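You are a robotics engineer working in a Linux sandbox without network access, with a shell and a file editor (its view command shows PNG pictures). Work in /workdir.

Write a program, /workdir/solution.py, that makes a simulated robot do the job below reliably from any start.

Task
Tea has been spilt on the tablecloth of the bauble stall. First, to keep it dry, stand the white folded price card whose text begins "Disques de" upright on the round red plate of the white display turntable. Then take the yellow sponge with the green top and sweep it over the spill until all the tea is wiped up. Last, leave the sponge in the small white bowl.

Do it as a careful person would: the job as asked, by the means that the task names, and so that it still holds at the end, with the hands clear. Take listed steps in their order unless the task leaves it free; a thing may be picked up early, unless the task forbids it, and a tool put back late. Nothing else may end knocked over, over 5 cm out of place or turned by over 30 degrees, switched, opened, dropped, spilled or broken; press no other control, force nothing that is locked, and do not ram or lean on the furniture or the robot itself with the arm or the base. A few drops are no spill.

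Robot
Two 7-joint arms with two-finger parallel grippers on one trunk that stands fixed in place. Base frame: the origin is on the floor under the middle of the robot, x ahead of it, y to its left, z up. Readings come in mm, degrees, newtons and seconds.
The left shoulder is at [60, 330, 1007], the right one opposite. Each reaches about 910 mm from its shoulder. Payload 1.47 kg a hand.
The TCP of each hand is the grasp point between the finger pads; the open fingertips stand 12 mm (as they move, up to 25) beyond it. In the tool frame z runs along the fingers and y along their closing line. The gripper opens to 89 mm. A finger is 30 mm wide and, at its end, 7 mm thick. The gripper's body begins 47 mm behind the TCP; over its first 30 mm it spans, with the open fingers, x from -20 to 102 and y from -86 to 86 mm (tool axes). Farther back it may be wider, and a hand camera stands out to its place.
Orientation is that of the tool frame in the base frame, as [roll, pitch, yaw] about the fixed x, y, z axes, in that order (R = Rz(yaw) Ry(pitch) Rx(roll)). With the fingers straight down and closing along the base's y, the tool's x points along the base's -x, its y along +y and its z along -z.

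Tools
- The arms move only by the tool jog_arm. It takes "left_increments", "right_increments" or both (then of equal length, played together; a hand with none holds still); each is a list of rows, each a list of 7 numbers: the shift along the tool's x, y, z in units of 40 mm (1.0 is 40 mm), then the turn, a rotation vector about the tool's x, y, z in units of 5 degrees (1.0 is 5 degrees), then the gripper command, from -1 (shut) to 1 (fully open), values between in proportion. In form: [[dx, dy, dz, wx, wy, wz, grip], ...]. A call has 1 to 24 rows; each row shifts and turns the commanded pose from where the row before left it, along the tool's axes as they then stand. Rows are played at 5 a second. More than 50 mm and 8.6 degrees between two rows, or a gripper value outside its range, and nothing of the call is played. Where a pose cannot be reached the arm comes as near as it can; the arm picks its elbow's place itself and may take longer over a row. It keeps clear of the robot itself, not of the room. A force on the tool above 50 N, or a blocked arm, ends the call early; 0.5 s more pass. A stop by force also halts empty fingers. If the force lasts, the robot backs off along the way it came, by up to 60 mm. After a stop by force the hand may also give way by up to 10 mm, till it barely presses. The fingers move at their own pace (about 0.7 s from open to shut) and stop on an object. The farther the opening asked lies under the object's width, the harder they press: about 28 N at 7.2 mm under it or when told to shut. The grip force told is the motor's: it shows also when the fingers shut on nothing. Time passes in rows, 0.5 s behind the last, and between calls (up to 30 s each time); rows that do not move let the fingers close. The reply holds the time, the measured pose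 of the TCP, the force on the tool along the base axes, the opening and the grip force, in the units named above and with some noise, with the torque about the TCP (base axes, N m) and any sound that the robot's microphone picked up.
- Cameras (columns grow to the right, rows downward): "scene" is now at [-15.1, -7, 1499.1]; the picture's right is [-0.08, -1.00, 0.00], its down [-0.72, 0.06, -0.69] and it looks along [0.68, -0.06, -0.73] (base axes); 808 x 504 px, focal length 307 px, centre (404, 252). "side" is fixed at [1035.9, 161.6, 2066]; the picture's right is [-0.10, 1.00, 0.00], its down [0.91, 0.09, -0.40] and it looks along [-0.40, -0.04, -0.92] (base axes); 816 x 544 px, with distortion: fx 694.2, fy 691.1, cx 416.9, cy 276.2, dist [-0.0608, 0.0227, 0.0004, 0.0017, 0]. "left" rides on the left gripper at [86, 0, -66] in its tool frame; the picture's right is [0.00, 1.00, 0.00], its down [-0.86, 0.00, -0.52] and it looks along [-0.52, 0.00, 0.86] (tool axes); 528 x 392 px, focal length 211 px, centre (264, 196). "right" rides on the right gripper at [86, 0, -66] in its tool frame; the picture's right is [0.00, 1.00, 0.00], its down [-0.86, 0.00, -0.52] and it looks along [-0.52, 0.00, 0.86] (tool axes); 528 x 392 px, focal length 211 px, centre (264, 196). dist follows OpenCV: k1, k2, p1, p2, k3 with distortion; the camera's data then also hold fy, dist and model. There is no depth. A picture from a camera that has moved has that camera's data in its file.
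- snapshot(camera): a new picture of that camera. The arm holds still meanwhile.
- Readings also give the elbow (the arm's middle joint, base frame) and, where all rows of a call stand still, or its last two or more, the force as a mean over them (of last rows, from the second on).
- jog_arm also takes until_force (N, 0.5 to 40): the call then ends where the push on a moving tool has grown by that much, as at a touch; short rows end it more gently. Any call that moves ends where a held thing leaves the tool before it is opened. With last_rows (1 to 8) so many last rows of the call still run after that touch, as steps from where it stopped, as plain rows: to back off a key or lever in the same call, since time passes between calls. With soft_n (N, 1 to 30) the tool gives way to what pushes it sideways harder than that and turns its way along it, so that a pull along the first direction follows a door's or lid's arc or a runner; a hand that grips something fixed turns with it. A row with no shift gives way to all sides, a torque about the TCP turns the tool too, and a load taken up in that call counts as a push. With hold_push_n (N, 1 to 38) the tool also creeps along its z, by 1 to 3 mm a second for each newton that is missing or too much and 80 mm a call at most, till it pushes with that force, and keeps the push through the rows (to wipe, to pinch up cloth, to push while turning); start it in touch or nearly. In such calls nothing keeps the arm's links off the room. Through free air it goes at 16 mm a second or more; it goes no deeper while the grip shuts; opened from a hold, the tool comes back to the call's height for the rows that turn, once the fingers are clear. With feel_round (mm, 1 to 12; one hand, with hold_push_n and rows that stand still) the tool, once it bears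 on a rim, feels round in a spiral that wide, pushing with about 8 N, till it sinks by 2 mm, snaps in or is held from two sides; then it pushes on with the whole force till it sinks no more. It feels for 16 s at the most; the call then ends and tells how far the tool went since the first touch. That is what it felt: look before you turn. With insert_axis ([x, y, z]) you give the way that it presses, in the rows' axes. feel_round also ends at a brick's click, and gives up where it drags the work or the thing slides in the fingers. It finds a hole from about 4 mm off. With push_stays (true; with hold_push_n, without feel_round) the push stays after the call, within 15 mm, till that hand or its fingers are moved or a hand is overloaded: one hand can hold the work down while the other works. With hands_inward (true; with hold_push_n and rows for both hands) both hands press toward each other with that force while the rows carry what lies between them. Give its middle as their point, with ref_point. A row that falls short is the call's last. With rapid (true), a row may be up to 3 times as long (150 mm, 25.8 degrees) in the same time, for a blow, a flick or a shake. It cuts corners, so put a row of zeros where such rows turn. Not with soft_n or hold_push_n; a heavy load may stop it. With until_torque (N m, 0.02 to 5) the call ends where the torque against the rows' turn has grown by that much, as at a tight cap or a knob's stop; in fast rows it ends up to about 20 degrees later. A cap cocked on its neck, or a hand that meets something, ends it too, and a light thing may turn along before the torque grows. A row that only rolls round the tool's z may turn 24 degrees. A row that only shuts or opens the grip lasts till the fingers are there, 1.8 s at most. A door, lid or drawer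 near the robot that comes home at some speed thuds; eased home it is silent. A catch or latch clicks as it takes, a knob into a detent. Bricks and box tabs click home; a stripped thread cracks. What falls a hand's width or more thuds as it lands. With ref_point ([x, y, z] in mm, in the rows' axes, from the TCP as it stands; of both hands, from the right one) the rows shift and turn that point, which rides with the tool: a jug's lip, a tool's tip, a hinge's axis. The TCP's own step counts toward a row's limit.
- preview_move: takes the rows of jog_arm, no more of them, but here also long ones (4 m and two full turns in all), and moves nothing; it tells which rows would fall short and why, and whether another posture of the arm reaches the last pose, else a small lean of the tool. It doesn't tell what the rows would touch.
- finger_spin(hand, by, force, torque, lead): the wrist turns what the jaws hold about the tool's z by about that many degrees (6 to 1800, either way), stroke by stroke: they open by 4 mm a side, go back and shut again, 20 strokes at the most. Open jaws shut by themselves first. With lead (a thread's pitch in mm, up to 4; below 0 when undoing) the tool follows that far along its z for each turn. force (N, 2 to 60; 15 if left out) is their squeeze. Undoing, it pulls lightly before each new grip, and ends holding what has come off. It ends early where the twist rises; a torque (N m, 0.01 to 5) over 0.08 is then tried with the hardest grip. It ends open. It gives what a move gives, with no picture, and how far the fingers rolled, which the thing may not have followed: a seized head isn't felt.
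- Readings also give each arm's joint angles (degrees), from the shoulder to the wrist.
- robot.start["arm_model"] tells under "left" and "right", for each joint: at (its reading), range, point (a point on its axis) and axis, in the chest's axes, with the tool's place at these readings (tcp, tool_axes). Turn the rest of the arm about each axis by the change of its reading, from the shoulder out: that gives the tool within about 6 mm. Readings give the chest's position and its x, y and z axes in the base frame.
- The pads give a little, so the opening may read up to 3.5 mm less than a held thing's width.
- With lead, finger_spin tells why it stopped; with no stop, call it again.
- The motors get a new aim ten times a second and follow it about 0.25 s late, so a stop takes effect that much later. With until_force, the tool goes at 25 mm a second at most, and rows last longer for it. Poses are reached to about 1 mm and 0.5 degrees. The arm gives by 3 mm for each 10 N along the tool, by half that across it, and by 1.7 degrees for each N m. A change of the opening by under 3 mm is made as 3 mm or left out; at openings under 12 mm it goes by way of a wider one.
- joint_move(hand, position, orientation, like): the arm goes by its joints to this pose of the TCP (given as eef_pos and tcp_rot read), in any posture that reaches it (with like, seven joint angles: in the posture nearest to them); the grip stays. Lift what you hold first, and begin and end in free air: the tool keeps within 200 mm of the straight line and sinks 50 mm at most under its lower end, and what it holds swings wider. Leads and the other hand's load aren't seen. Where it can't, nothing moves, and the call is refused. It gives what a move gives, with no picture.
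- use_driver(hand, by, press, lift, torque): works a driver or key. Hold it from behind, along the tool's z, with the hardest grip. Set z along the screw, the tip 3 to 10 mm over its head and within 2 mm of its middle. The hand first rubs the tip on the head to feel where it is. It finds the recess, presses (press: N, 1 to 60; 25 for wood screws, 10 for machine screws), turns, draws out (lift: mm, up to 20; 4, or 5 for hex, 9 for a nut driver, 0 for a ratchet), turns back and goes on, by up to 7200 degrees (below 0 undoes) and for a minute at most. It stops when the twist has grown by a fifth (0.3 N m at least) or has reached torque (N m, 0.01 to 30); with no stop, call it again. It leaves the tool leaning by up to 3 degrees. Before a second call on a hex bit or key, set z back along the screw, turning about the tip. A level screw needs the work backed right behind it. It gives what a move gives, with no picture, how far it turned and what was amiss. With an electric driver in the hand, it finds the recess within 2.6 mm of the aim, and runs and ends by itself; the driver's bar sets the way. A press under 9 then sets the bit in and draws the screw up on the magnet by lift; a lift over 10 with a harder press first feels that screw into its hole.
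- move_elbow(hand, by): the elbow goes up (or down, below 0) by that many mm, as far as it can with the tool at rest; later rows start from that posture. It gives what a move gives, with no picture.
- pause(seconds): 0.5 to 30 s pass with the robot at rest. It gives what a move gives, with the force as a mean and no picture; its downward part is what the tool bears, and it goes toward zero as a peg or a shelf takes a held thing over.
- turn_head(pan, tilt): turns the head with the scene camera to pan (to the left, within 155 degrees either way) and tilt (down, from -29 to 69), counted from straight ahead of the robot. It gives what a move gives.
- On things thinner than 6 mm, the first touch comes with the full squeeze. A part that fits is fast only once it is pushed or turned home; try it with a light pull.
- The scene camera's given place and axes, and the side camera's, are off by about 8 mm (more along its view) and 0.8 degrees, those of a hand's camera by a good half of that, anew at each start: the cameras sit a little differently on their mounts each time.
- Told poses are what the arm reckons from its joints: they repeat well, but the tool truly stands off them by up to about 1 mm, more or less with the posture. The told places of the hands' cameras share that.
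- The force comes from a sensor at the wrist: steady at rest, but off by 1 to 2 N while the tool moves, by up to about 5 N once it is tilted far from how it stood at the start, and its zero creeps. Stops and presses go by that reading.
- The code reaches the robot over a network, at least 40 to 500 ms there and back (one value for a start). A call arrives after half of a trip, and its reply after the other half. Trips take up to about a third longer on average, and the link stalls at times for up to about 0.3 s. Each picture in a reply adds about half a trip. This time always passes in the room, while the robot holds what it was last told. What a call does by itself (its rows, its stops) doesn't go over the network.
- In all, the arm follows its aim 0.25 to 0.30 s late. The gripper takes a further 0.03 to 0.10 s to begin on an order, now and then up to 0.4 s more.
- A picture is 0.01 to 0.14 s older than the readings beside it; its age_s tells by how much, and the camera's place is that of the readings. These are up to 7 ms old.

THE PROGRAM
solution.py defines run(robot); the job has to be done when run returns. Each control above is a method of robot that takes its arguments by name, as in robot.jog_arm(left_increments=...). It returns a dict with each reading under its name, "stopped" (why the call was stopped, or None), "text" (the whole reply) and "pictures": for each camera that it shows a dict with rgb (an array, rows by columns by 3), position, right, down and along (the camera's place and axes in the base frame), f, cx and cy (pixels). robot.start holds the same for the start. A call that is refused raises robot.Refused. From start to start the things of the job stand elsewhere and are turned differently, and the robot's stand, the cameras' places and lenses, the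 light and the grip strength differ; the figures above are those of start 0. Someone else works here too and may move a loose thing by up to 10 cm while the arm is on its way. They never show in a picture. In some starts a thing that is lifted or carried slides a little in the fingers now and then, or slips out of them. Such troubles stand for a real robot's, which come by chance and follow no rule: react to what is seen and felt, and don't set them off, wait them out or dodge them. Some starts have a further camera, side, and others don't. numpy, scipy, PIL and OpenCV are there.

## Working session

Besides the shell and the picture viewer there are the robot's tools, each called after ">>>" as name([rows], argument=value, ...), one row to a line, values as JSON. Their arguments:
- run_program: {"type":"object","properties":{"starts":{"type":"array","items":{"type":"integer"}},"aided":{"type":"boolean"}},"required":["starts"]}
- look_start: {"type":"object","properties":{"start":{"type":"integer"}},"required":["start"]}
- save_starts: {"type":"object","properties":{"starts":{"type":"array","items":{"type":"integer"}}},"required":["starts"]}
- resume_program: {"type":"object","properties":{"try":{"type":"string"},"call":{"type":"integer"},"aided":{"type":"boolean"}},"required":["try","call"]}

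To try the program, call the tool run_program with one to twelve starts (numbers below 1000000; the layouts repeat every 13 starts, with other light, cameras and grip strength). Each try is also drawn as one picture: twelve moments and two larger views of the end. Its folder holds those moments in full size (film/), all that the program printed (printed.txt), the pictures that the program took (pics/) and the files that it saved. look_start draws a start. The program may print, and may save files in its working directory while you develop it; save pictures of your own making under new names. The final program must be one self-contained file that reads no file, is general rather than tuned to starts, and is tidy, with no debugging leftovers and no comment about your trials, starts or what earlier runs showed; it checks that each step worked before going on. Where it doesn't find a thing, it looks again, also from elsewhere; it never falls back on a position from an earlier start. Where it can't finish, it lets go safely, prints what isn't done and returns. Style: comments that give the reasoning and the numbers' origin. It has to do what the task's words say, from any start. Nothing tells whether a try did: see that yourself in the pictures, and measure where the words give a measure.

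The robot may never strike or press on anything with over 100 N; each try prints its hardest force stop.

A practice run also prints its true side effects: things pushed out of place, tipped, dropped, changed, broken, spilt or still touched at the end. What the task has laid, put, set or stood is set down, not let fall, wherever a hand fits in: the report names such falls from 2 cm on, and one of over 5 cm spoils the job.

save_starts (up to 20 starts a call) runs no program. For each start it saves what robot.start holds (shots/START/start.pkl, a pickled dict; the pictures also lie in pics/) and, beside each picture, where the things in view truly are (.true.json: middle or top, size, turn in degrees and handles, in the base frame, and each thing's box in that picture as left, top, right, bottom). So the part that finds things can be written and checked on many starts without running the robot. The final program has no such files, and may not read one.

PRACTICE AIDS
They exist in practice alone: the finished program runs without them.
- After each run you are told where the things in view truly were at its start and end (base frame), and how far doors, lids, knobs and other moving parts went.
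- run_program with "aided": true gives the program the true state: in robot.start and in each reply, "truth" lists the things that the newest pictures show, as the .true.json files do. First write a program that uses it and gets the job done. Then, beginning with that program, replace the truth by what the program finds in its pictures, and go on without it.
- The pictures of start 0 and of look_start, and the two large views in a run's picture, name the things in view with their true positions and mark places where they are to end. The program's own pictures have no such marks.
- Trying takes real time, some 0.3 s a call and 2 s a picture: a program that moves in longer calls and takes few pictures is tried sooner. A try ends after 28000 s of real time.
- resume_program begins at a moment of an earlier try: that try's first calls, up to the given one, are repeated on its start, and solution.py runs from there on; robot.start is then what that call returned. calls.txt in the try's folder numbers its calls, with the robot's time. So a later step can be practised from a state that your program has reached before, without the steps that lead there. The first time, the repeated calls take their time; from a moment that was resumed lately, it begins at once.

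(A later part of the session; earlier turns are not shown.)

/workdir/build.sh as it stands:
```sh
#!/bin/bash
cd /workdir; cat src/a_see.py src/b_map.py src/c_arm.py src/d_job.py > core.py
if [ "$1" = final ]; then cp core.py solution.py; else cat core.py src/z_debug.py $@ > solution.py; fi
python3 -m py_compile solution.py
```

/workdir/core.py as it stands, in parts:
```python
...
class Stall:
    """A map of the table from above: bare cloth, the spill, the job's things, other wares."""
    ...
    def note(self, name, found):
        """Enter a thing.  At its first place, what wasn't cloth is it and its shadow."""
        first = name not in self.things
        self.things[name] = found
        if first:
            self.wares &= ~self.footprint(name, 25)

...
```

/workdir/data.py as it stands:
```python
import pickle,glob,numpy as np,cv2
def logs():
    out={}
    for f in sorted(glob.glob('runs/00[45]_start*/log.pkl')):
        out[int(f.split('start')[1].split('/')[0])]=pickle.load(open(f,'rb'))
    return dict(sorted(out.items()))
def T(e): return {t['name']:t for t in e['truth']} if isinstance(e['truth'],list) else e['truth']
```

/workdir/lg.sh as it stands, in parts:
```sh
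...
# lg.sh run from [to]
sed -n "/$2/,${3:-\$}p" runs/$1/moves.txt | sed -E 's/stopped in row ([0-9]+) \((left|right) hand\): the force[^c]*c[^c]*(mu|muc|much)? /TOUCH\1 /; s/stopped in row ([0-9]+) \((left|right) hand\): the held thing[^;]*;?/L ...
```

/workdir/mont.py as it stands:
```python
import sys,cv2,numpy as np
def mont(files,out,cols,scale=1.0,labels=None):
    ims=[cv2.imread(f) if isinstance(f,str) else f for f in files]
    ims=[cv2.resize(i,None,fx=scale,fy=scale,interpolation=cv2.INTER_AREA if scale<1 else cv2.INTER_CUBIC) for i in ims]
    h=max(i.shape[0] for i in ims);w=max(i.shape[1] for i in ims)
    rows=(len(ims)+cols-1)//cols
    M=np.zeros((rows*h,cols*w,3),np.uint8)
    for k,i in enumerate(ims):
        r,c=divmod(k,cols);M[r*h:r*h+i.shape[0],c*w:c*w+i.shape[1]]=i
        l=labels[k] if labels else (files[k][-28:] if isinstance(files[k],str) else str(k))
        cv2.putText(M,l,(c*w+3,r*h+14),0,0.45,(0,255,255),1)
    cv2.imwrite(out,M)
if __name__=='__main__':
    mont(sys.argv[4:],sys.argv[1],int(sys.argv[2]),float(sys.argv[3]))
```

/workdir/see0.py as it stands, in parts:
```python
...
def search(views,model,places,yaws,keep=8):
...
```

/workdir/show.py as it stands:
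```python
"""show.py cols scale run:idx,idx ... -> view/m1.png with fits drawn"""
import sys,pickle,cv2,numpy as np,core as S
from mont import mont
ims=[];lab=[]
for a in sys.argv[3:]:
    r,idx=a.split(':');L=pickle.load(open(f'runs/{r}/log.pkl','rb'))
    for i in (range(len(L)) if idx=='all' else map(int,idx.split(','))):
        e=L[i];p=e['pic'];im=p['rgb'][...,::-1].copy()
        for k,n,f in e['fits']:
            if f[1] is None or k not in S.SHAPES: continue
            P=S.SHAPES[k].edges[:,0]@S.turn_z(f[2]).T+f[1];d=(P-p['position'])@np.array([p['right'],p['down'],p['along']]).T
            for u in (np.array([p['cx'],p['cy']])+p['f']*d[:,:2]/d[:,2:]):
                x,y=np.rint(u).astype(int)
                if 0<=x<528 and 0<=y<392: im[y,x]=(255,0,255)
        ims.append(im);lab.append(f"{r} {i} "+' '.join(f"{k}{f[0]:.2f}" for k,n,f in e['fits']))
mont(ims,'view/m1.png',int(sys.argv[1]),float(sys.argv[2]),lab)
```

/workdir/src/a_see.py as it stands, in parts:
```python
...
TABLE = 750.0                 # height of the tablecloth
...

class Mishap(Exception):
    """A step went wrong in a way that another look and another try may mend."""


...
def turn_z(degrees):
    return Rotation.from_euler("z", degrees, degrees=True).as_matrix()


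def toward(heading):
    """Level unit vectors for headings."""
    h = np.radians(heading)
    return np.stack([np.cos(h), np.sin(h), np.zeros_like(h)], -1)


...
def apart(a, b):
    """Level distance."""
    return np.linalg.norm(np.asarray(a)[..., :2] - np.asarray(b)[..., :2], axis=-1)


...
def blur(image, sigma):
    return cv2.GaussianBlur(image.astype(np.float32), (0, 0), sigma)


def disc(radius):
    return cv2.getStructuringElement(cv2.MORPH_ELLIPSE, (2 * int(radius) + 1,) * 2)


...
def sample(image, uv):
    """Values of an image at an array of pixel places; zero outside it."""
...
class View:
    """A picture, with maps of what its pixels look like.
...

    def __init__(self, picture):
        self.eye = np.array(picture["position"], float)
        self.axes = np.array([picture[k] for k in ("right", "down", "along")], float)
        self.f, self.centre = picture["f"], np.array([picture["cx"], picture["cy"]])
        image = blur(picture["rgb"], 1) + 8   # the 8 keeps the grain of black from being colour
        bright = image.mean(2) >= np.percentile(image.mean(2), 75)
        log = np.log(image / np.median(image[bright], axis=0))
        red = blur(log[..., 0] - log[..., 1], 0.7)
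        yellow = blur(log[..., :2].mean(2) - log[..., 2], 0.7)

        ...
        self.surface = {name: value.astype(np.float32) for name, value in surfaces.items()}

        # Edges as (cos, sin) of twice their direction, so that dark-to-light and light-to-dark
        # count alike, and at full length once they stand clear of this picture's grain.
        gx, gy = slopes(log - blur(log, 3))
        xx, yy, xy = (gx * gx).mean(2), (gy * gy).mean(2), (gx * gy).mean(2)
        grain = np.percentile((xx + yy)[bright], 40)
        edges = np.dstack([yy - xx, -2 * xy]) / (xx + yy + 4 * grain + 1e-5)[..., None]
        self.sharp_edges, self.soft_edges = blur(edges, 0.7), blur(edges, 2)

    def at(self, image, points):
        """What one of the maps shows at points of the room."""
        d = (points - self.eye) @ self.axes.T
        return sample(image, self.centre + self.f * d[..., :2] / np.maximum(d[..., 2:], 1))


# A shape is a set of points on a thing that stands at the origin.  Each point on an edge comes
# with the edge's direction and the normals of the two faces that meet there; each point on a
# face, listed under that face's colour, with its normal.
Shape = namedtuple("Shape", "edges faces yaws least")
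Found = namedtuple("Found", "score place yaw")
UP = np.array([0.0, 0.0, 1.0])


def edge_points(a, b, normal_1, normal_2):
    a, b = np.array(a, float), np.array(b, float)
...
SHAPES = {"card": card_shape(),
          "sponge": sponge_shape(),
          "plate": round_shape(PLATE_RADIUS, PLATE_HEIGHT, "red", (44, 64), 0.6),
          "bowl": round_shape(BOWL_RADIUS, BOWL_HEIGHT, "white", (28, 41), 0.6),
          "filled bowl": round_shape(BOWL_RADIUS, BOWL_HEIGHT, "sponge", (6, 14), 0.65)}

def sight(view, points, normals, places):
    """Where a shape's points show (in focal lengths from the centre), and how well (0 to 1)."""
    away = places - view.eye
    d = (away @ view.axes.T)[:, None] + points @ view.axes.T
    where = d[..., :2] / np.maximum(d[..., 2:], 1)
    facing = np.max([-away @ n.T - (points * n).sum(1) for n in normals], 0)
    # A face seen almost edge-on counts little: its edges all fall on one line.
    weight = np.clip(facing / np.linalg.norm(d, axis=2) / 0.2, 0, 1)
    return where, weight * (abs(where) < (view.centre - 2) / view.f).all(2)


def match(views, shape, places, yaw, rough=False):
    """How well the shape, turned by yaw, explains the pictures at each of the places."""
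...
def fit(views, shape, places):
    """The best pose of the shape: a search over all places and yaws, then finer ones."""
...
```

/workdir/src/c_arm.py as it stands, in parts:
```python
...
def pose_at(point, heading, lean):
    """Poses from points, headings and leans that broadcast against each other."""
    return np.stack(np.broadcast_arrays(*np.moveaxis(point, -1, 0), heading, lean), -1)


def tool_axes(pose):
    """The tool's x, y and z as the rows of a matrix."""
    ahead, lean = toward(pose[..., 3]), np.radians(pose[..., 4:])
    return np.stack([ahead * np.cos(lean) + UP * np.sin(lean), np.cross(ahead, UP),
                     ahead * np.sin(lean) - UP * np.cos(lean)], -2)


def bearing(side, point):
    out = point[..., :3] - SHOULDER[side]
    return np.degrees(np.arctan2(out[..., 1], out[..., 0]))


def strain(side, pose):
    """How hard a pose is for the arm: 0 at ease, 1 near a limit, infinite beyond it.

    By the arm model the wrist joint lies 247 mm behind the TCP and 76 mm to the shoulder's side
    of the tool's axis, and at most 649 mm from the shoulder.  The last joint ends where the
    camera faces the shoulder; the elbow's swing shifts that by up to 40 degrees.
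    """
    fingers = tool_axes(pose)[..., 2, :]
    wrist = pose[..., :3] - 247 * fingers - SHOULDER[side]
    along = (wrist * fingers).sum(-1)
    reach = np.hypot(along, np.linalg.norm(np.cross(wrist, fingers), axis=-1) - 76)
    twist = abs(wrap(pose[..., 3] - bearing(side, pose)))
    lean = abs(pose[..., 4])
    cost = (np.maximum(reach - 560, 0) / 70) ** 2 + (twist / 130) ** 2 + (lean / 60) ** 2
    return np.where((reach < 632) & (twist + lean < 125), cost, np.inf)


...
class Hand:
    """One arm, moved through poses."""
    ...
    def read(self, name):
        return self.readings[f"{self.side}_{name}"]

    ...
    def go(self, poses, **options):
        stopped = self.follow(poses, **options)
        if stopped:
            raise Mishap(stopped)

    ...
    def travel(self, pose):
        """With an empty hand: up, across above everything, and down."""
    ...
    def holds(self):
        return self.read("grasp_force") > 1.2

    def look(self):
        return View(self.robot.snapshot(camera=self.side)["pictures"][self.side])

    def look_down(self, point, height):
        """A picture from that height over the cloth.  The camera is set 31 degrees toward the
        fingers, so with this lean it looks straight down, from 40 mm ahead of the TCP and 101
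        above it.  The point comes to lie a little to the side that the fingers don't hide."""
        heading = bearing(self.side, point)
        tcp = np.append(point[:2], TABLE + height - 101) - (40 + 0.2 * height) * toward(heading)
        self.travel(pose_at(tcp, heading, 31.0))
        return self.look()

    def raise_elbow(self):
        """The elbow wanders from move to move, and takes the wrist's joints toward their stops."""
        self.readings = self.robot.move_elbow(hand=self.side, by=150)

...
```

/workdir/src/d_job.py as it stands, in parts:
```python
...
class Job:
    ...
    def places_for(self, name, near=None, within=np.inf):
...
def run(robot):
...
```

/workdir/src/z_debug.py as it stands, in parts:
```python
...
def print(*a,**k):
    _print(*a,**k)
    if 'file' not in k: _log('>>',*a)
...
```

```bash
cd /workdir && cat > ev.py <<'E'
"""ev.py run... : compact events"""
import sys,re,glob,numpy as np
for r in sys.argv[1:]:
  for d in sorted(glob.glob(f'runs/{r}*')):
    print('==',d[5:]); L=open(d+'/moves.txt').read().split('\n'); fmax=0; out=[]
    for i,l in enumerate(L):
        m=re.match(r'(\d+) t[\d.]+ (.) (\d+) (\{.*\})? ?(\[\S+\]) (\[\S+\]) (\[\S+\]) (\S+) (\S+) q (\S+) (.*)',l)
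        if m:
            f=np.linalg.norm(eval(m[7])); fmax=max(fmax,f); q=eval(m[10])
            tr=re.sub(r'.*?(?=c\[|s\[)','',m[11],1); tr=re.sub(r' b\[.*','',tr)
            if 'left the' in m[11] or f>9 or max(abs(q[0]),abs(q[2]),abs(q[4]),abs(q[6]))>165:
                out.append(f"{m[1]}{m[2]} {np.round(eval(m[5])).astype(int)} F{f:.0f} o{m[8]} {'LEFT' if 'left the' in m[11] else ''} {tr} {q if max(map(abs,q[::2]))>165 else ''}")
        elif l.startswith('>>'): out.append(l[:60] if 'stopped in' not in l else '>> '+l[40:85])
        elif 'plan' in l:
            s=re.sub(r'\.(?=[ \]])','',re.sub(r'\s+',' ',l)).replace('[ ','[')
            out.append(s)
        elif 'fit' in l:
            m=re.match(r'\s+fit (\w+(?: bowl)?) (\d) (\S+) (\[.*?\]|None) \S+ (?:err (\[.*?\]))?',l)
            sc=float(m[3]); e=np.linalg.norm([float(x) for x in m[5][1:-1].split()]) if m[5] else 0
            if m[1]!='filled bowl' and (sc<(0.5 if m[1]=='plate' else 0.66) or e>12): out.append(f" fit {m[1]} {m[2]} {sc} e{e:.0f}")
    print('\n'.join(out)); print('Fmax',round(fmax,1))
E
python3 ev.py 015
```

```text
== 015_start1
 plan card left [510 -228 816 -57 20] None
 plan sponge left [699 177 786 -99 10] None
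>> tea left 0
 plan sponge left [715 222 786 80 10] None
>> Done.
Fmax 3.3
== 015_start11
 fit card 4 0.59 e5
 plan card left [560 -241 817 -28 30] None
 fit card 1 0.61 e2
23l [566 270 876] F1 o16.0 LEFT c[570,269,787]y175.0t0 s[531,-2,766] 
>> t hand): the held thing left the tool; the co
 plan card left [571 270 813 -4 0] None
>> Looking again: the card slipped out of the fingers
 plan card left [550 530 813 21 0] None
59l [580 454 873] F1 o15.1 LEFT c[556,515,787]y-163.0t0 s[531,-2,766] 
>>  hand): the held thing left the tool; the com
 plan card left [556 516 813 18 0] None
 plan sponge right [531 20 784 89 0] None
>> tea left 0
 plan sponge right [529 24 784 89 0] None
 fit sponge 2 0.6 e8
>> Done.
Fmax 3.1
== 015_start12
 fit bowl 4 0.61 e2
 fit card 4 0.69 e859
 plan card left [457 562 813 93 0] None
 fit card 1 0.51 e761
 fit card 2 0.51 e885
 fit card 4 0.69 e877
 plan card left [456 580 813 92 0] None
 fit card 1 0.52 e758
 fit card 2 0.5 e914
 fit card 4 0.68 e878
 plan card left [456 581 813 91 0] None
 fit card 1 0.53 e771
 fit card 2 0.5 e907
 fit card 4 0.65 e278
 plan card right [484 -572 813 9 0] [480 -210 813 -20 0]
 fit card 1 0.56 e292
 fit card 2 0.61 e275
 plan card right [472 -568 813 7 0] [480 -210 813 -20 0]
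 fit card 1 0.53 e230
 fit card 2 0.58 e273
 plan card left [506 -294 817 -88 30] None
107l [593 192 832] F1 o16.0 LEFT c[614,175,787]y143.0t0 s[500,33,766] 
>> t hand): the held thing left the tool; the co
 plan card left [614 176 813 -37 0] None
122l [574 368 869] F0 o14.8 LEFT c[599,323,787]y168.0t0 s[500,33,766] 
>>  hand): the held thing left the tool; the com
 plan card left [600 324 813 -13 0] None
 plan sponge right [520 38 784 15 0] None
>> tea left 0
 plan sponge right [521 37 784 16 0] None
 fit sponge 2 0.55 e6
>> Done.
Fmax 3.6
== 015_start2
 plan card left [457 -222 816 -98 15] None
 plan sponge right [492 110 784 7 0] None
>> tea left 0
 plan sponge right [493 106 784 7 0] None
>> Done.
Fmax 3.2
== 015_start3
 fit card 4 0.56 e585
 fit card 4 0.54 e411
 fit card 4 0.62 e1
 plan card right [524 -344 817 -50 40] None
45r [555 -91 860] F1 o15.1 LEFT c[565,-141,788]y-16.0t2 s[615,-33,766] 
>> ht hand): the held thing left the tool; the c
 plan card left [568 -143 816 -13 15] None
 plan sponge right [635 -41 786 -28 10] None
>> tea left 0
 plan sponge right [594 -24 786 151 10] None
 fit sponge 2 0.64 e12
>> Done.
Fmax 3.8/workdir/ev.py:10: DeprecationWarning: 'count' is passed as positional argument
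  tr=re.sub(r'.*?(?=c\[|s\[)','',m[11],1); tr=re.sub(r' b\[.*','',tr)
```

```bash
cd /workdir && export OMP_NUM_THREADS=1 OPENBLAS_NUM_THREADS=1; sed -i "s/'',m\[11\],1)/'',m[11],count=1)/" ev.py; python3 show.py 3 0.9 015_start12:0,1,2,3 015_start3:2,3 015_start11:2,3,4
```

```text
(no output)
```

View /workdir/view/m1.png

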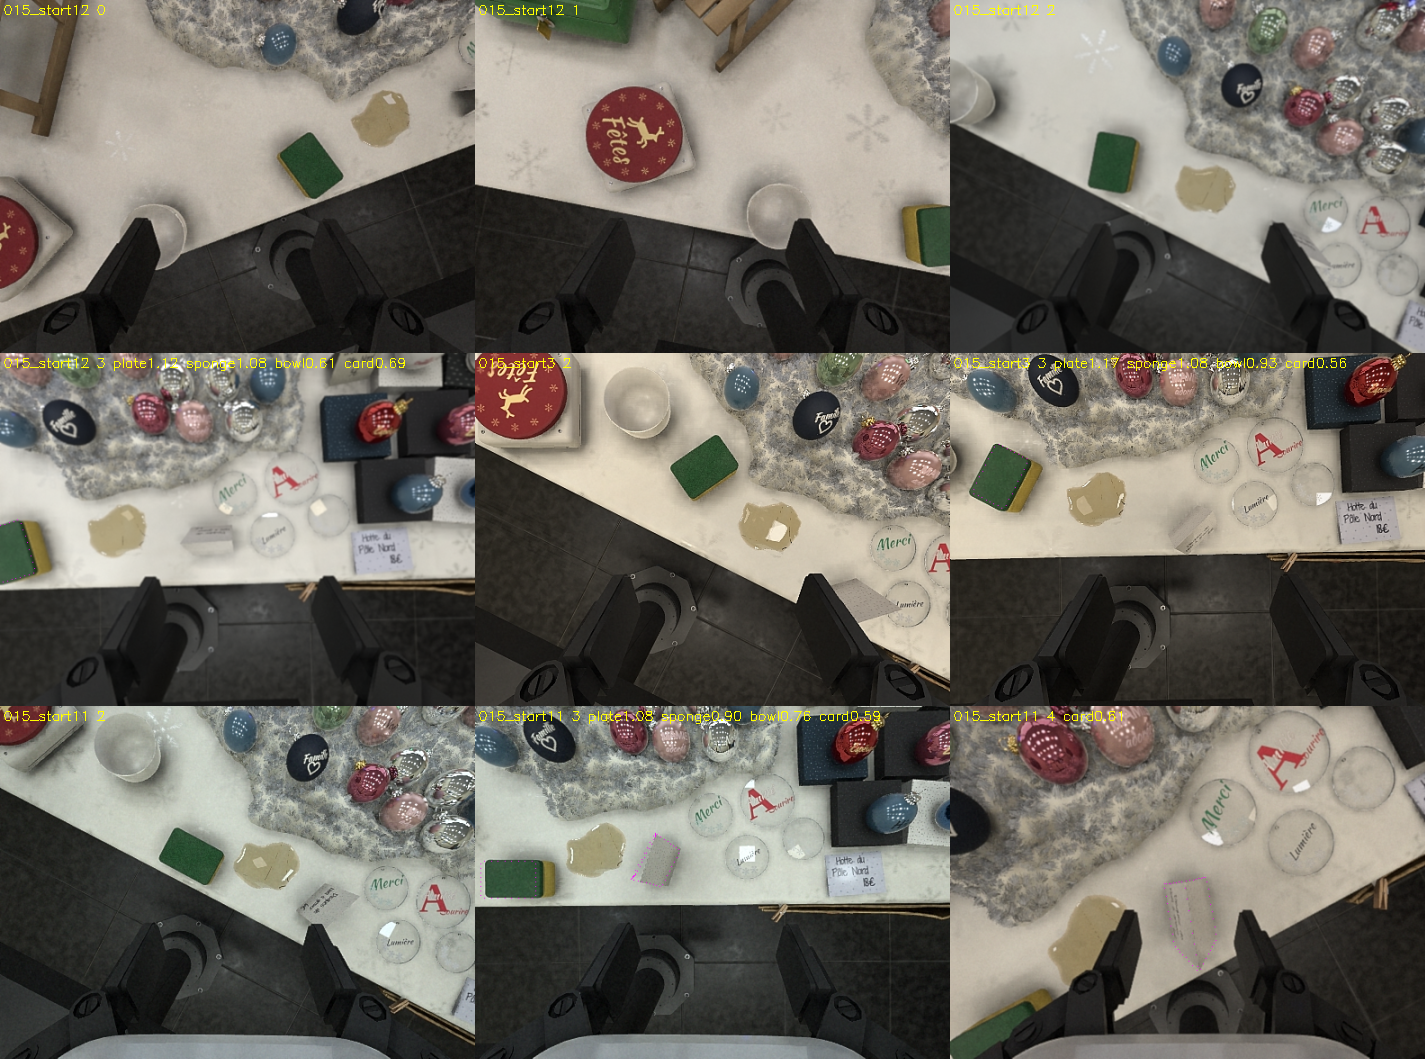

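```bash
cd /workdir && export OMP_NUM_THREADS=1 OPENBLAS_NUM_THREADS=1; python3 - <<'E'
p='src/a_see.py'; s=open(p).read()
s=s.replace("    def __init__(self, picture):\n","    def __init__(self, picture, opening, full=False):\n")
s=s.replace('''        self.sharp_edges, self.soft_edges = blur(edges, 0.7), blur(edges, 2)
''','''        self.sharp_edges, self.soft_edges = blur(edges, 0.7), blur(edges, 2)
        self.clear = self.past_the_hand(bright.shape, opening, full)

    def past_the_hand(self, size, opening, full):
        """A mask of the pixels that aren't hidden by the fingers, or by what lies between them."""
        tip = 24 - 12 * (opening / 89) ** 2
        finger = np.array([(x, opening / 2 + y, z) for x in (-15, 15)
                           for y, z in ((0, tip), (9, tip), (0, -47), (32, -47))])
        fingers = [finger, finger * (1, -1, 1)]
        hidden = np.zeros(size, np.uint8)
        for part in [np.vstack(fingers)] if full else fingers:
            d = (part - CAMERA_PLACE) @ CAMERA_AXES.T
            corners = np.int32(self.centre + self.f * d[:, :2] / d[:, 2:])
            cv2.fillConvexPoly(hidden, cv2.convexHull(corners), 1)
        hidden[int(0.93 * size[0]):] = 1   # the gripper's body
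        return np.float32(1 - cv2.dilate(hidden, disc(6)))
''')
s=s.replace('''

class Mishap''','''
# A hand's camera in the tool frame: its place, and its right, down and along.
CAMERA_PLACE = np.array([86.0, 0.0, -66.0])
CAMERA_AXES = np.array([(0.0, 1.0, 0.0), (-0.86, 0.0, -0.52), (-0.52, 0.0, 0.86)])


class Mishap''',1)
s=s.replace("    return where, weight * (abs(where) < (view.centre - 2) / view.f).all(2)","    return where, weight * sample(view.clear, where * view.f + view.centre)")
s=s.replace("        hidden[int(0.93 * size[0]):] = 1   # the gripper's body\n","        hidden[int(0.93 * size[0]):] = 1   # the gripper's body\n")
open(p,'w').write(s)
p='src/c_arm.py'; s=open(p).read()
s=s.replace('''        return View(self.robot.snapshot(camera=self.side)["pictures"][self.side])''','''        picture = self.robot.snapshot(camera=self.side)["pictures"][self.side]
        return View(picture, self.read("opening"), self.holds())''')
open(p,'w').write(s)
E
./build.sh
cat > mkset.py <<'E'
"""collect card cases from logs -> cases.pkl: (label, kind, [(pic,opening)], truth card, things, survey pics)"""
import pickle,glob,re,numpy as np
from data import T
C=[]
for f in sorted(glob.glob('runs/0*_start*/log.pkl')):
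    d=f[:-8]; r=int(d[5:8])
    if r<4 or r in(10,11,13,14): continue
    L=pickle.load(open(f,'rb'))
    if len(L)<4: continue
    op={'l':89,'r':89}; ops=[]
    for l in open(d+'/moves.txt'):
        m=re.match(r'\d+ t[\d.]+ (.)\w* \d+ .*\] (\S+) (\S+) q',l)
        if m: op[m[1]]=(float(m[2]),float(m[3]))
        m=re.search(r'snap (.)',l)
        if m: ops.append(op[m[1]] if op[m[1]]!=89 else (89,0))
    if len(ops)!=len(L): ops=[(89,0)]*4+[(62,0)]*(len(L)-4); guess=True
    else: guess=False
    tr={}
    TT=[]
    for e in L: tr={**tr,**T(e)}; TT.append(tr)
    N='christmas disc price card'
    if N not in TT[3]: continue
    P=[(e['pic'],o[0],o[1]>1.2) for e,o in zip(L,ops)]
    C.append((d[5:],'survey',P[:4],TT[3],P[:4]))
    if guess: continue
    for i,e in enumerate(L[4:],4):
        for ft in e.get('fits',[]):
            if ft[0]=='card' and isinstance(ft[1],int) and TT[i][N]['tilt']<5:
                C.append((d[5:]+f':{i}',{1:'one',2:'two',4:'survey'}[ft[1]],P[i+1-ft[1]:i+1],TT[i],P[:4]))
pickle.dump(C,open('cases.pkl','wb'))
import collections; print(collections.Counter(c[1] for c in C))
E
python3 mkset.py
cat > t10.py <<'E'
"""true vs false card scores"""
import pickle,sys,numpy as np,core as S,time
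from multiprocessing import Pool
C=pickle.load(open('cases.pkl','rb')); N='christmas disc price card'
class R: start={}
def setup(c):
    lab,kind,P,tr,P0=c
    V=[S.View(*p) for p in P]; j=S.Job(R); j.stall=S.Stall(V if P[0][0] is P0[0][0] and len(P)==4 else [S.View(*p) for p in P0])
    j.stall.note('plate',S.Found(1,np.array([*tr['turntable']['top'][:2],750.]),0)); j.stall.note('bowl',S.Found(1,np.array([*tr['weighing bowl']['centre'][:2],750.]),0))
    t=np.array(tr[N]['centre']); pl=j.places_for('card')
    if kind!='survey':
        eye=np.mean([v.eye+v.axes[2]*(750-v.eye[2])/v.axes[2][2] for v in V],0); pl=pl[S.apart(pl,eye)<190]
    return V,j,t,pl
def one(i):
    c=C[i]
    if 'turntable' not in c[3] or 'weighing bowl' not in c[3]: return None
    V,j,t,pl=setup(c); near=S.apart(pl,t)
    a=S.fit(V,S.SHAPES['card'],pl[near<10]) if (near<10).any() else S.Found(np.nan,None,0)
    b=S.fit(V,S.SHAPES['card'],pl[near>60])
    return c[0],c[1],a.score,b.score,b.place,t,b.yaw,a.place,a.yaw
if __name__=='__main__':
    t0=time.time()
    with Pool(2) as p: res=p.map(one,range(len(C)),1)
    pickle.dump(res,open('res.pkl','wb')); res=[r for r in res if r]
    for k in('survey','two','one'):
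        rr=[r for r in res if r[1]==k]
        print(k,len(rr),'true',np.round(np.sort([r[2] for r in rr])[:12],2),'med',round(np.nanmedian([r[2] for r in rr]),2),'\n   false',np.round(np.sort([r[3] for r in rr])[::-1][:12],2))
        for r in sorted([r for r in rr if np.isfinite(r[2])],key=lambda r:r[2]-r[3])[:5]: print('    ',r[0],round(r[2],2),round(r[3],2),r[4],r[5])
    print(round(time.time()-t0),'s')
E
python3 t10.py
```

```text
Traceback (most recent call last):
  File "/workdir/mkset.py", line 11, in <module>
    for l in open(d+'/moves.txt'):
             ~~~~^^^^^^^^^^^^^^^^
FileNotFoundError: [Errno 2] No such file or directory: 'runs/004_start0/moves.txt'
Traceback (most recent call last):
  File "/workdir/t10.py", line 4, in <module>
    C=pickle.load(open('cases.pkl','rb')); N='christmas disc price card'
                  ~~~~^^^^^^^^^^^^^^^^^^
FileNotFoundError: [Errno 2] No such file or directory: 'cases.pkl'
```

```bash
cd /workdir && export OMP_NUM_THREADS=1 OPENBLAS_NUM_THREADS=1; sed -i "s|for l in open(d+'/moves.txt'):|for l in (open(d+'/moves.txt') if glob.glob(d+'/moves.txt') else []):|" mkset.py; python3 mkset.py && python3 t10.py
```

```text
Counter({'survey': 34, 'one': 32, 'two': 30})
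survey 34 true [0.62 0.64 0.65 0.67 0.68 0.68 0.69 0.69 0.7  0.7  0.71 0.72] med 0.75 
   false [0.7  0.69 0.67 0.66 0.66 0.63 0.63 0.61 0.6  0.6  0.59 0.59]
     015_start3:11 0.62 0.58 [495.5 266.5 750. ] [ 524. -343.  787.]
     015_start3 0.64 0.59 [499.5 241.5 750. ] [ 524. -343.  787.]
     015_start12:10 0.75 0.69 [457.  575.5 750. ] [ 511. -295.  787.]
     015_start12:24 0.73 0.66 [455.5 544.5 750. ] [ 511. -295.  787.]
     005_start10 0.67 0.6 [ 865.5 -554.5  750. ] [ 565. -303.  787.]
two 30 true [0.67 0.7  0.72 0.74 0.78 0.79 0.79 0.82 0.82 0.83 0.84 0.85] med 0.86 
   false [0.62 0.62 0.62 0.61 0.61 0.6  0.6  0.58 0.53 0.52 0.52 0.52]
     015_start12:40 0.74 0.62 [459.5 535.  750. ] [599. 323. 787.]
     015_start12:44 0.79 0.6 [458.5 535.5 750. ] [568. 549. 833.]
     009_start5:8 0.67 0.48 [572.  175.5 750. ] [563. 312. 833.]
     015_start12:51 0.82 0.61 [457.5 539.  750. ] [568. 549. 833.]
     015_start3:14 0.72 0.49 [583.5 -82.5 750. ] [ 566. -140.  787.]
one 32 true [0.   0.61 0.65 0.65 0.66 0.66 0.68 0.68 0.68 0.69 0.71 0.72] med 0.74 
   false [0.56 0.53 0.51 0.5  0.5  0.5  0.49 0.49 0.49 0.48 0.48 0.48]
     009_start0:5 0.0 0.46 [ 657.5 -160.5  750. ] [ 567. -168.  787.]
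     015_start11:4 0.61 0.45 [ 665.5 -156.   750. ] [ 558. -246.  787.]
     007_start0:5 0.66 0.48 [670.5 -98.  750. ] [ 548. -228.  787.]
     015_start11:7 0.68 0.48 [628. 267. 750.] [570. 269. 787.]
     012_start4:5 0.65 0.44 [ 716.  -349.5  750. ] [ 595. -188.  787.]
141 s
```

```bash
cd /workdir && export OMP_NUM_THREADS=1 OPENBLAS_NUM_THREADS=1; cat > t11.py <<'E'
"""show false (f) or true (t) fits: crops + white evidence"""
import pickle,sys,numpy as np,core as S,cv2
from mont import mont
C=pickle.load(open('cases.pkl','rb')); res=pickle.load(open('res.pkl','rb'))
mode=sys.argv[1]; n=int(sys.argv[2]); idx=[i for i,r in enumerate(res) if r and r[2]>0]
idx.sort(key=lambda i:-res[i][3] if mode=='f' else res[i][2]); ims=[];lab=[];seen=[]
for i in idx:
    r=res[i]; pl,yaw=(r[4],r[6]) if mode=='f' else (r[7],r[8])
    if any(a==r[0].split(':')[0][4:] and S.apart(b,pl)<60 for a,b in seen): continue
    seen.append((r[0].split(':')[0][4:],pl))
    for p in C[i][2]:
        v=S.View(*p); P=S.SHAPES['card'].edges[:,0]@S.turn_z(yaw).T+pl; d=(P-v.eye)@v.axes.T; uv=v.centre+v.f*d[:,:2]/d[:,2:]; c=uv.mean(0)
        if not(0<c[0]<528 and 0<c[1]<392): continue
        im=p[0]['rgb'][...,::-1].copy(); im[v.clear<1,0]=160; ev=np.dstack([(v.surface['white']+1)*127]*3).clip(0,255).astype(np.uint8)
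        out=[]
        for k in (im,ev):
            k=cv2.resize(cv2.getRectSubPix(k,(110,110),tuple(map(float,c))),None,fx=1.5,fy=1.5)
            for u in (uv-c+55)*1.5:
                x,y=u.astype(int)
                if 0<=x<165 and 0<=y<165: k[y,x]=(255,0,255)
            out.append(k)
        ims.append(np.hstack(out)); lab.append(f"{r[0]} {r[3] if mode=='f' else r[2]:.2f} this {S.match([v],S.SHAPES['card'],pl[None],yaw)[0]:.2f}")
    if len(ims)>=n: break
mont(ims[:n],'view/m1.png',4,1,lab)
E
python3 t11.py f 20
```

```text
(no output)
```

View /workdir/view/m1.png

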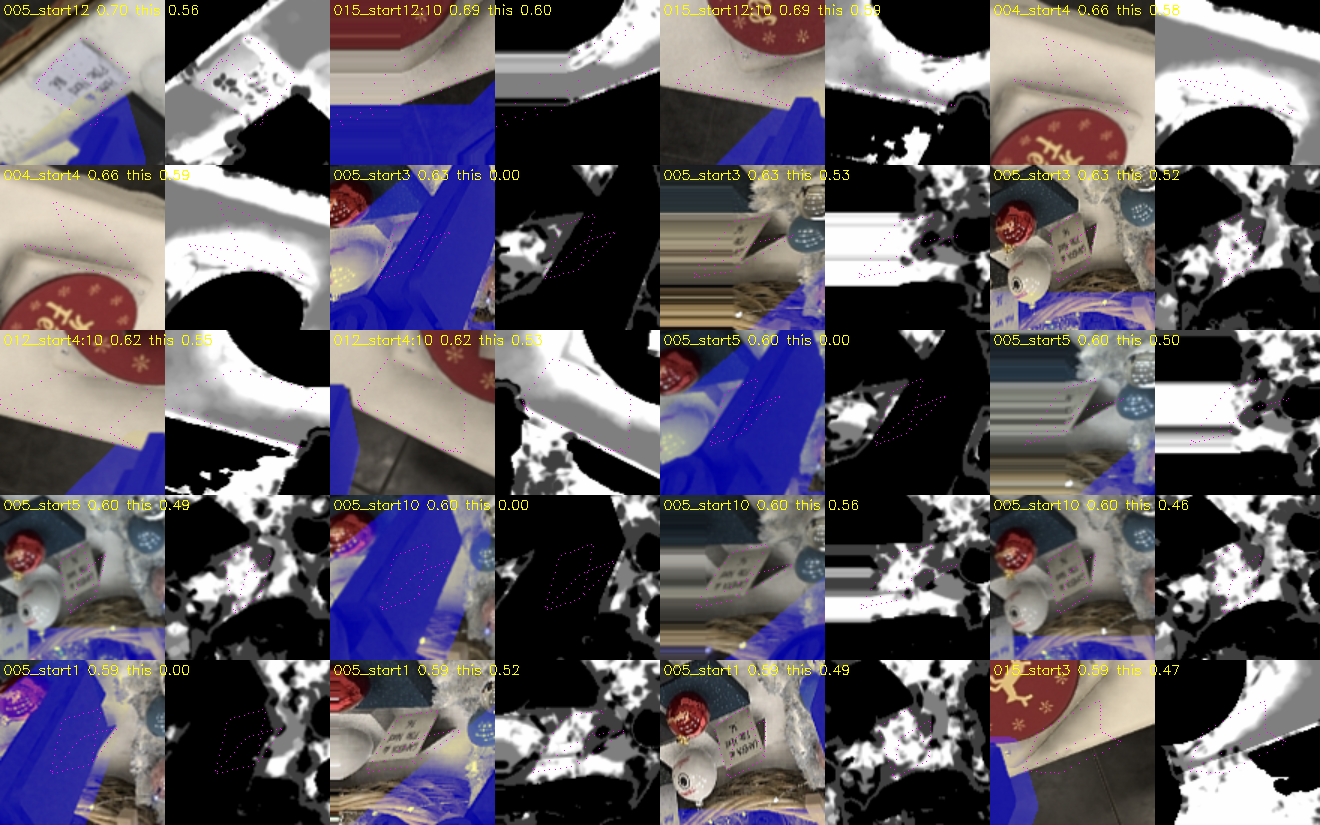

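```bash
cd /workdir && python3 - <<'E'
p='src/c_arm.py'; s=open(p).read()
a=s.index("    def look_down(self"); b=s.index("    def raise_elbow(")
s=s[:a]+'''    def look_at(self, point, eye):
        self.travel(viewing(self.side, point, eye))
        return self.look()

    def look_down(self, point, height):
        """A picture from that height over the cloth, with the camera pointing straight down."""
        eye = np.append(point[:2], TABLE + height) - 0.2 * height * toward(bearing(self.side, point))
        return self.look_at(np.append(point[:2], TABLE), eye)

'''+s[b:]
s=s.replace('''def strain(side, pose):''','''def viewing(side, point, eye):
    """The pose that has the camera at the eye.  The camera is set 31 degrees toward the fingers;
    the point comes to lie 11 degrees from the picture's middle, on the side that they don't hide."""
    heading, sight_line = bearing(side, point), point - eye
    tilt = np.degrees(np.arctan2(sight_line @ toward(heading), -sight_line[2]))
    pose = pose_at(eye, heading, max(31 + tilt - 11, 0))
    pose[:3] -= CAMERA_PLACE @ tool_axes(pose)
    return pose


def strain(side, pose):''')
open(p,'w').write(s)
E
cat > x1.py <<'E'

def _exp(robot):
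    h=Hand(robot,'right'); c=np.array([511.,-295,750]); yaw=92
    for s in (1,-1):
        for d,z in ((110,250),(110,190)):
            h.look_at(c+40*UP,c+d*toward(yaw+90.*s)+z*UP)
    h.go([np.array([*(c[:2]+(25,0)),850,2,-10.])]); h.look()
    c=np.array([485.,-598,750]); h.look_at(c,c+(60,60,250))
    c=np.array([815.,-605,750]); h.look_at(c+40*UP,c+(-110,0,300));h.look_at(c+40*UP,c+(-70,80,300))
_run=_exp
E
./build.sh x1.py
```

```text
(no output)
```

>>> resume_program(try="015_start12", call=13, aided=true)

```text
start 12: the program ran to its end; ended at 54 s after 18 calls; force stops 0; side effects: sponge was laid on the spill, not wiped over it; picture: runs/016_start12/film.png
truly, at the start (base frame, mm): christmas disc price card middle [511.0, -295.0, 787.0], turned 92.0 degrees; turntable top [565.0, 547.0, 796.0], turned -152.0 degrees; sponge middle [500.0, 33.0, 766.0]; weighing bowl middle [485.0, 305.0, 774.0], turned 176.0 degrees; bauble middle [691.0, -97.0, 814.0], turned -27.0 degrees; bauble cap middle [707.0, -65.0, 823.0], turned -27.0 degrees; turntable plate middle [565.0, 547.0, 792.0], turned to 0.0 degrees (shut 0.0, open 360.0); bauble middle [699.0, 20.0, 786.0], turned -25.0 degrees; display turntable middle [565.0, 547.0, 768.0], turned -152.0 degrees; bauble cap middle [714.0, 51.0, 795.0], turned -25.0 degrees; bauble cap middle [738.0, -173.0, 794.0], turned -32.0 degrees; bauble middle [720.0, -203.0, 787.0], turned -32.0 degrees; bauble cap middle [723.0, -243.0, 797.0], turned -33.0 degrees; bauble middle [703.0, -273.0, 790.0], turned -33.0 degrees; bauble middle [792.0, -95.0, 801.0], turned -32.0 degrees; acrylic disc middle [594.0, -337.0, 751.0], turned -52.0 degrees
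truly, at the end (base frame, mm): christmas disc price card middle [511.0, -295.0, 787.0], turned 92.0 degrees; turntable top [565.0, 547.0, 796.0], turned -152.0 degrees; sponge middle [500.0, 33.0, 766.0]; weighing bowl middle [485.0, 305.0, 774.0], turned 176.0 degrees; bauble cap middle [699.0, -581.0, 831.0], turned -60.0 degrees; bauble middle [691.0, -566.0, 797.0], turned -60.0 degrees; speckled card stand middle [702.0, -551.0, 761.0], turned -88.0 degrees; three euro price card middle [813.0, -545.0, 781.0], turned -80.0 degrees; bauble cap middle [792.0, -420.0, 790.0], turned -141.0 degrees; bauble middle [764.0, -396.0, 792.0], turned -141.0 degrees; bauble cap middle [840.0, -646.0, 841.0], turned -64.0 degrees; bauble cap middle [593.0, -630.0, 830.0], turned -56.0 degrees; bauble middle [822.0, -643.0, 802.0], turned -64.0 degrees; bauble cap middle [761.0, -334.0, 831.0], turned -41.0 degrees; bauble middle [704.0, -353.0, 789.0], turned -36.0 degrees; bauble cap middle [695.0, -712.0, 831.0], turned -66.0 degrees
truly, parts that move: turntable plate turns from 0 (shut) to 360 (open) degrees: 0 at the start, 0 to 0 on the way, 0 at the end
```

```bash
cd /workdir && export OMP_NUM_THREADS=1 OPENBLAS_NUM_THREADS=1; python3 show.py 4 0.7 016_start12:all
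```

```text
(no output)
```

View /workdir/view/m1.png

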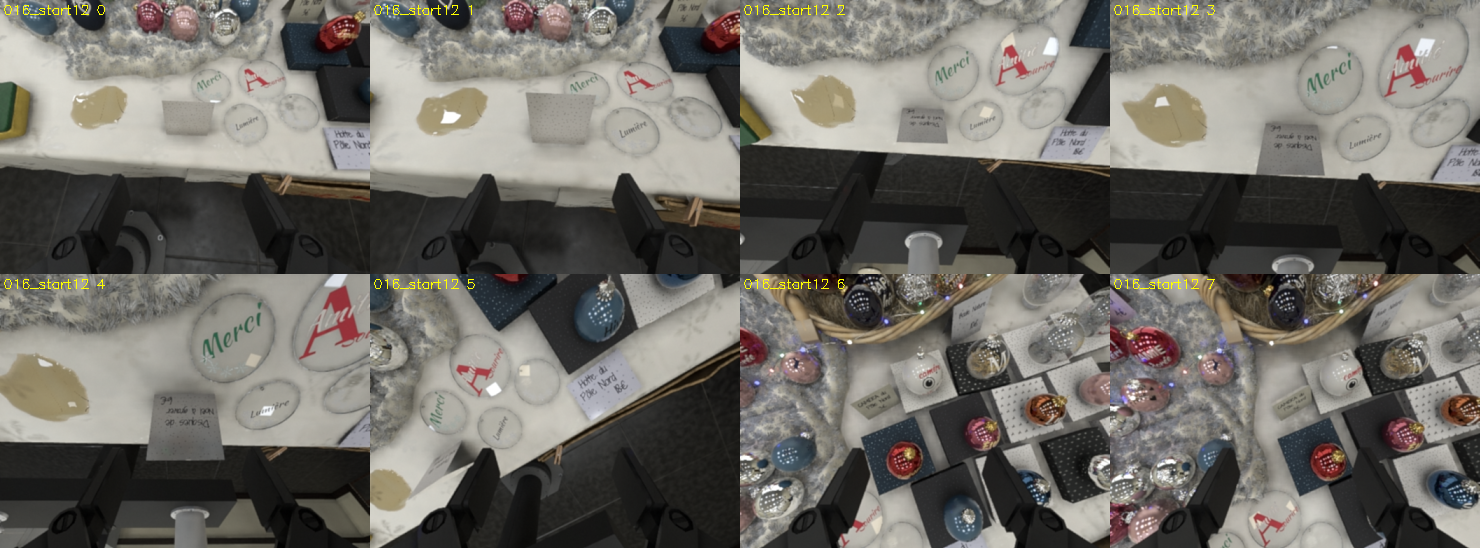

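```bash
cd /workdir && export OMP_NUM_THREADS=1 OPENBLAS_NUM_THREADS=1; cat > t12.py <<'E'
import pickle,glob,numpy as np,cv2,core as S
from data import T
from mont import mont
N='christmas disc price card'
def leaf(pic,place,yaw,st=0.5,m=0):
    """as seen from outside, leaf on the -y side of the card frame"""
    L=np.hypot(74,25.5); v,u=np.meshgrid(np.arange(-m,L+m,st),np.arange(-37-m,37+m,st),indexing='ij')
    P=np.stack([u,-25.5*v/L,74*(1-v/L)],-1)@S.turn_z(yaw).T+place
    d=(P-pic['position'])@np.array([pic['right'],pic['down'],pic['along']]).T
    uv=np.array([pic['cx'],pic['cy']])+pic['f']*d[...,:2]/d[...,2:]
    g=pic['rgb'].astype(np.float32).mean(2)
    res=np.linalg.norm(uv[0,0]-uv[0,-1])/74,np.linalg.norm(uv[0,74]-uv[-1,74])/L
    n=np.array([0,-74,25.5])@S.turn_z(yaw).T; facing=(np.array(pic['position'])-place-(0,0,74))@n>0
    return cv2.remap(g,uv.astype(np.float32),None,cv2.INTER_CUBIC),res,facing and (uv>0).all() and (uv<(528,300)).all()
if __name__=='__main__':
    out=[]
    for f in sorted(glob.glob('runs/0*_start*/log.pkl')):
        for i,e in enumerate(pickle.load(open(f,'rb'))):
            try: t=T(e).get(N)
            except Exception: continue
            if not t or t.get('tilt',9)>2: continue
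            im,res,ok=leaf(e['pic'],np.array(t['centre'])-(0,0,37),t['yaw'],m=6)
            if ok and res[1]>0.5: out.append((res[0]*res[1],f[5:-8]+f':{i}',im,res))
    out.sort(key=lambda o:-o[0]); print(len(out)); pickle.dump(out,open('leaves.pkl','wb'))
    mont([np.dstack([cv2.normalize(o[2],None,0,255,cv2.NORM_MINMAX)]*3).astype(np.uint8) for o in out[:24]],'view/m1.png',8,1,[f"{o[3][0]:.1f} {o[3][1]:.1f}" for o in out[:24]])
E
python3 t12.py
```

```text
143
```

View /workdir/view/m1.png

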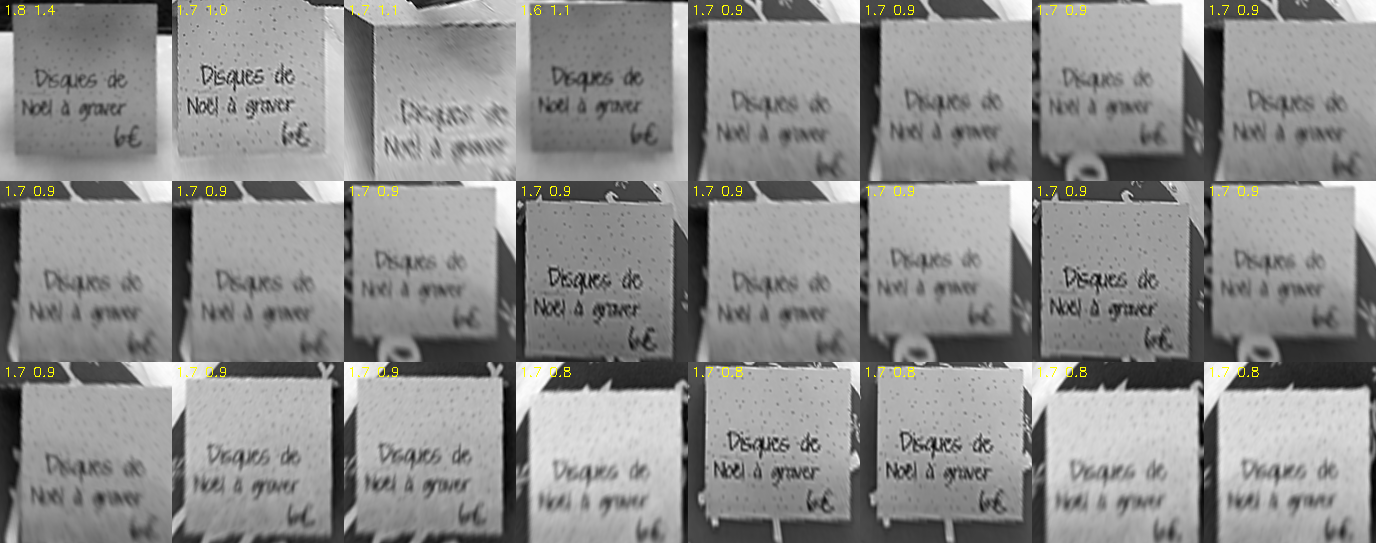

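```bash
cd /workdir && export OMP_NUM_THREADS=1 OPENBLAS_NUM_THREADS=1; cat > t13.py <<'E'
import pickle,numpy as np,cv2
O=pickle.load(open('leaves.pkl','rb'))
def ink(im):
    l=np.log(im+8); return cv2.morphologyEx(l,cv2.MORPH_CLOSE,np.ones((11,11)))-l
ref=ink(O[1][2])[58:92,22:128]; acc=[]
for o in O[:90]:
    k=ink(o[2]); r=cv2.matchTemplate(k,ref,cv2.TM_CCOEFF_NORMED); _,s,_,(x,y)=cv2.minMaxLoc(r)
    if s>0.8:
        W=np.array([[1,0,x],[0,1,y]],np.float32)
        try: s,W=cv2.findTransformECC(ref,k,W,cv2.MOTION_AFFINE,(3,50,1e-5),None,1)
        except Exception: continue
        c=cv2.warpAffine(k,W,ref.shape[::-1],flags=cv2.INTER_CUBIC|cv2.WARP_INVERSE_MAP)
        acc.append((np.abs(np.diff(c,axis=1)).mean(),c/c.std()))
acc.sort(key=lambda a:-a[0]); print(len(acc)); m=np.mean([a[1] for a in acc[:8]],0)
m=m+1.0*(m-cv2.GaussianBlur(m,(0,0),1.2))
t=cv2.resize(m[2:32,5:103],(89,14),interpolation=cv2.INTER_AREA)   # 0.55 x 1.07 mm
for row in t: print(''.join('#' if v>np.percentile(t,77) else ' ' for v in row).rstrip())
E
python3 t13.py
```

```text
0/workdir/t13.py:4: RuntimeWarning: invalid value encountered in log
  l=np.log(im+8); return cv2.morphologyEx(l,cv2.MORPH_CLOSE,np.ones((11,11)))-l
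numpy/_core/fromnumeric.py:3860: RuntimeWarning: Mean of empty slice.
  return _methods._mean(a, axis=axis, dtype=dtype,
numpy/_core/_methods.py:144: RuntimeWarning: invalid value encountered in scalar divide
  ret = ret.dtype.type(ret / rcount)
Traceback (most recent call last):
  File "/workdir/t13.py", line 16, in <module>
    t=cv2.resize(m[2:32,5:103],(89,14),interpolation=cv2.INTER_AREA)   # 0.55 x 1.07 mm
cv2.error: OpenCV(4.12.0) /io/opencv/modules/imgproc/src/resize.cpp:4208: error: (-215:Assertion failed) !ssize.empty() in function 'resize'
```

```bash
cd /workdir && export OMP_NUM_THREADS=1 OPENBLAS_NUM_THREADS=1; sed -i 's/l=np.log(im+8)/l=np.log(im.clip(0)+8)/' t13.py; python3 t13.py
```

```text
1

                    #
   ####                                                                    ##
 ##########   ##                                                           ##
  ##      ###                          #    ##        ###                  ##     ##
   ##      ## ##   ####      ######    ##  #  ###   ######            ### ###  ## ###
   ##      ## ## ##        ##   ###    ## ###  #   ##                 ###  ## #####
   ##     ##  ####        ##   ####    ## #####   ####  ##           ##    #####
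   ##    ##   ## ####### ##   #####    ## ##     ####   ###          ##   ### ##     #
   ##  ###    ##      #####  ######    ##  ##   ###      #           ###  ###  ##   ##
   #####      ##  ####   ## #############  ###### #######             ### ###   #####
    ##        #######          ##  ##   #     ##
                               ###
          #                    ##
```

```bash
cd /workdir && export OMP_NUM_THREADS=1 OPENBLAS_NUM_THREADS=1; sed -i 's/if s>0.8/if s>0.55/; s/acc\[:8\]/acc[:6]/; s/^for row in t.*/cv2.imwrite("view\/m1.png",cv2.resize(255-cv2.normalize(m,None,0,255,cv2.NORM_MINMAX),None,fx=6,fy=6,interpolation=cv2.INTER_CUBIC))\nfor row in t: print("".join("#" if v>np.percentile(t,76) else " " for v in row).rstrip())/' t13.py; python3 t13.py
```

```text
44


   ##                                                                      ##
  #########   #                                                            ##
  ###     ###                                           #                 ###   ####
   ##      #####  #####     #######    ##  ######   ### #              ## ###  ######
   ##      ########        ##  ####    ## ######   ##                 ##   #########
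   ##    ###  ####        ##   ####    ######     ###                ###   #####      #
   ##   ###   ########## ##   #####   #######    ####  ####          ##   ### ##     ##
   ### ###    ##     ######  #######  ###  ##   ###    ###           ###  ###  ##   ###
    ####      ##    ##   ##### ##########  ###### #######             #######   #####
    ##        #######          ##   #   #     #
                               ###
                               ###[ WARN:0@0.288] global loadsave.cpp:1063 imwrite_ Unsupported depth image for selected encoder is fallbacked to CV_8U.
```

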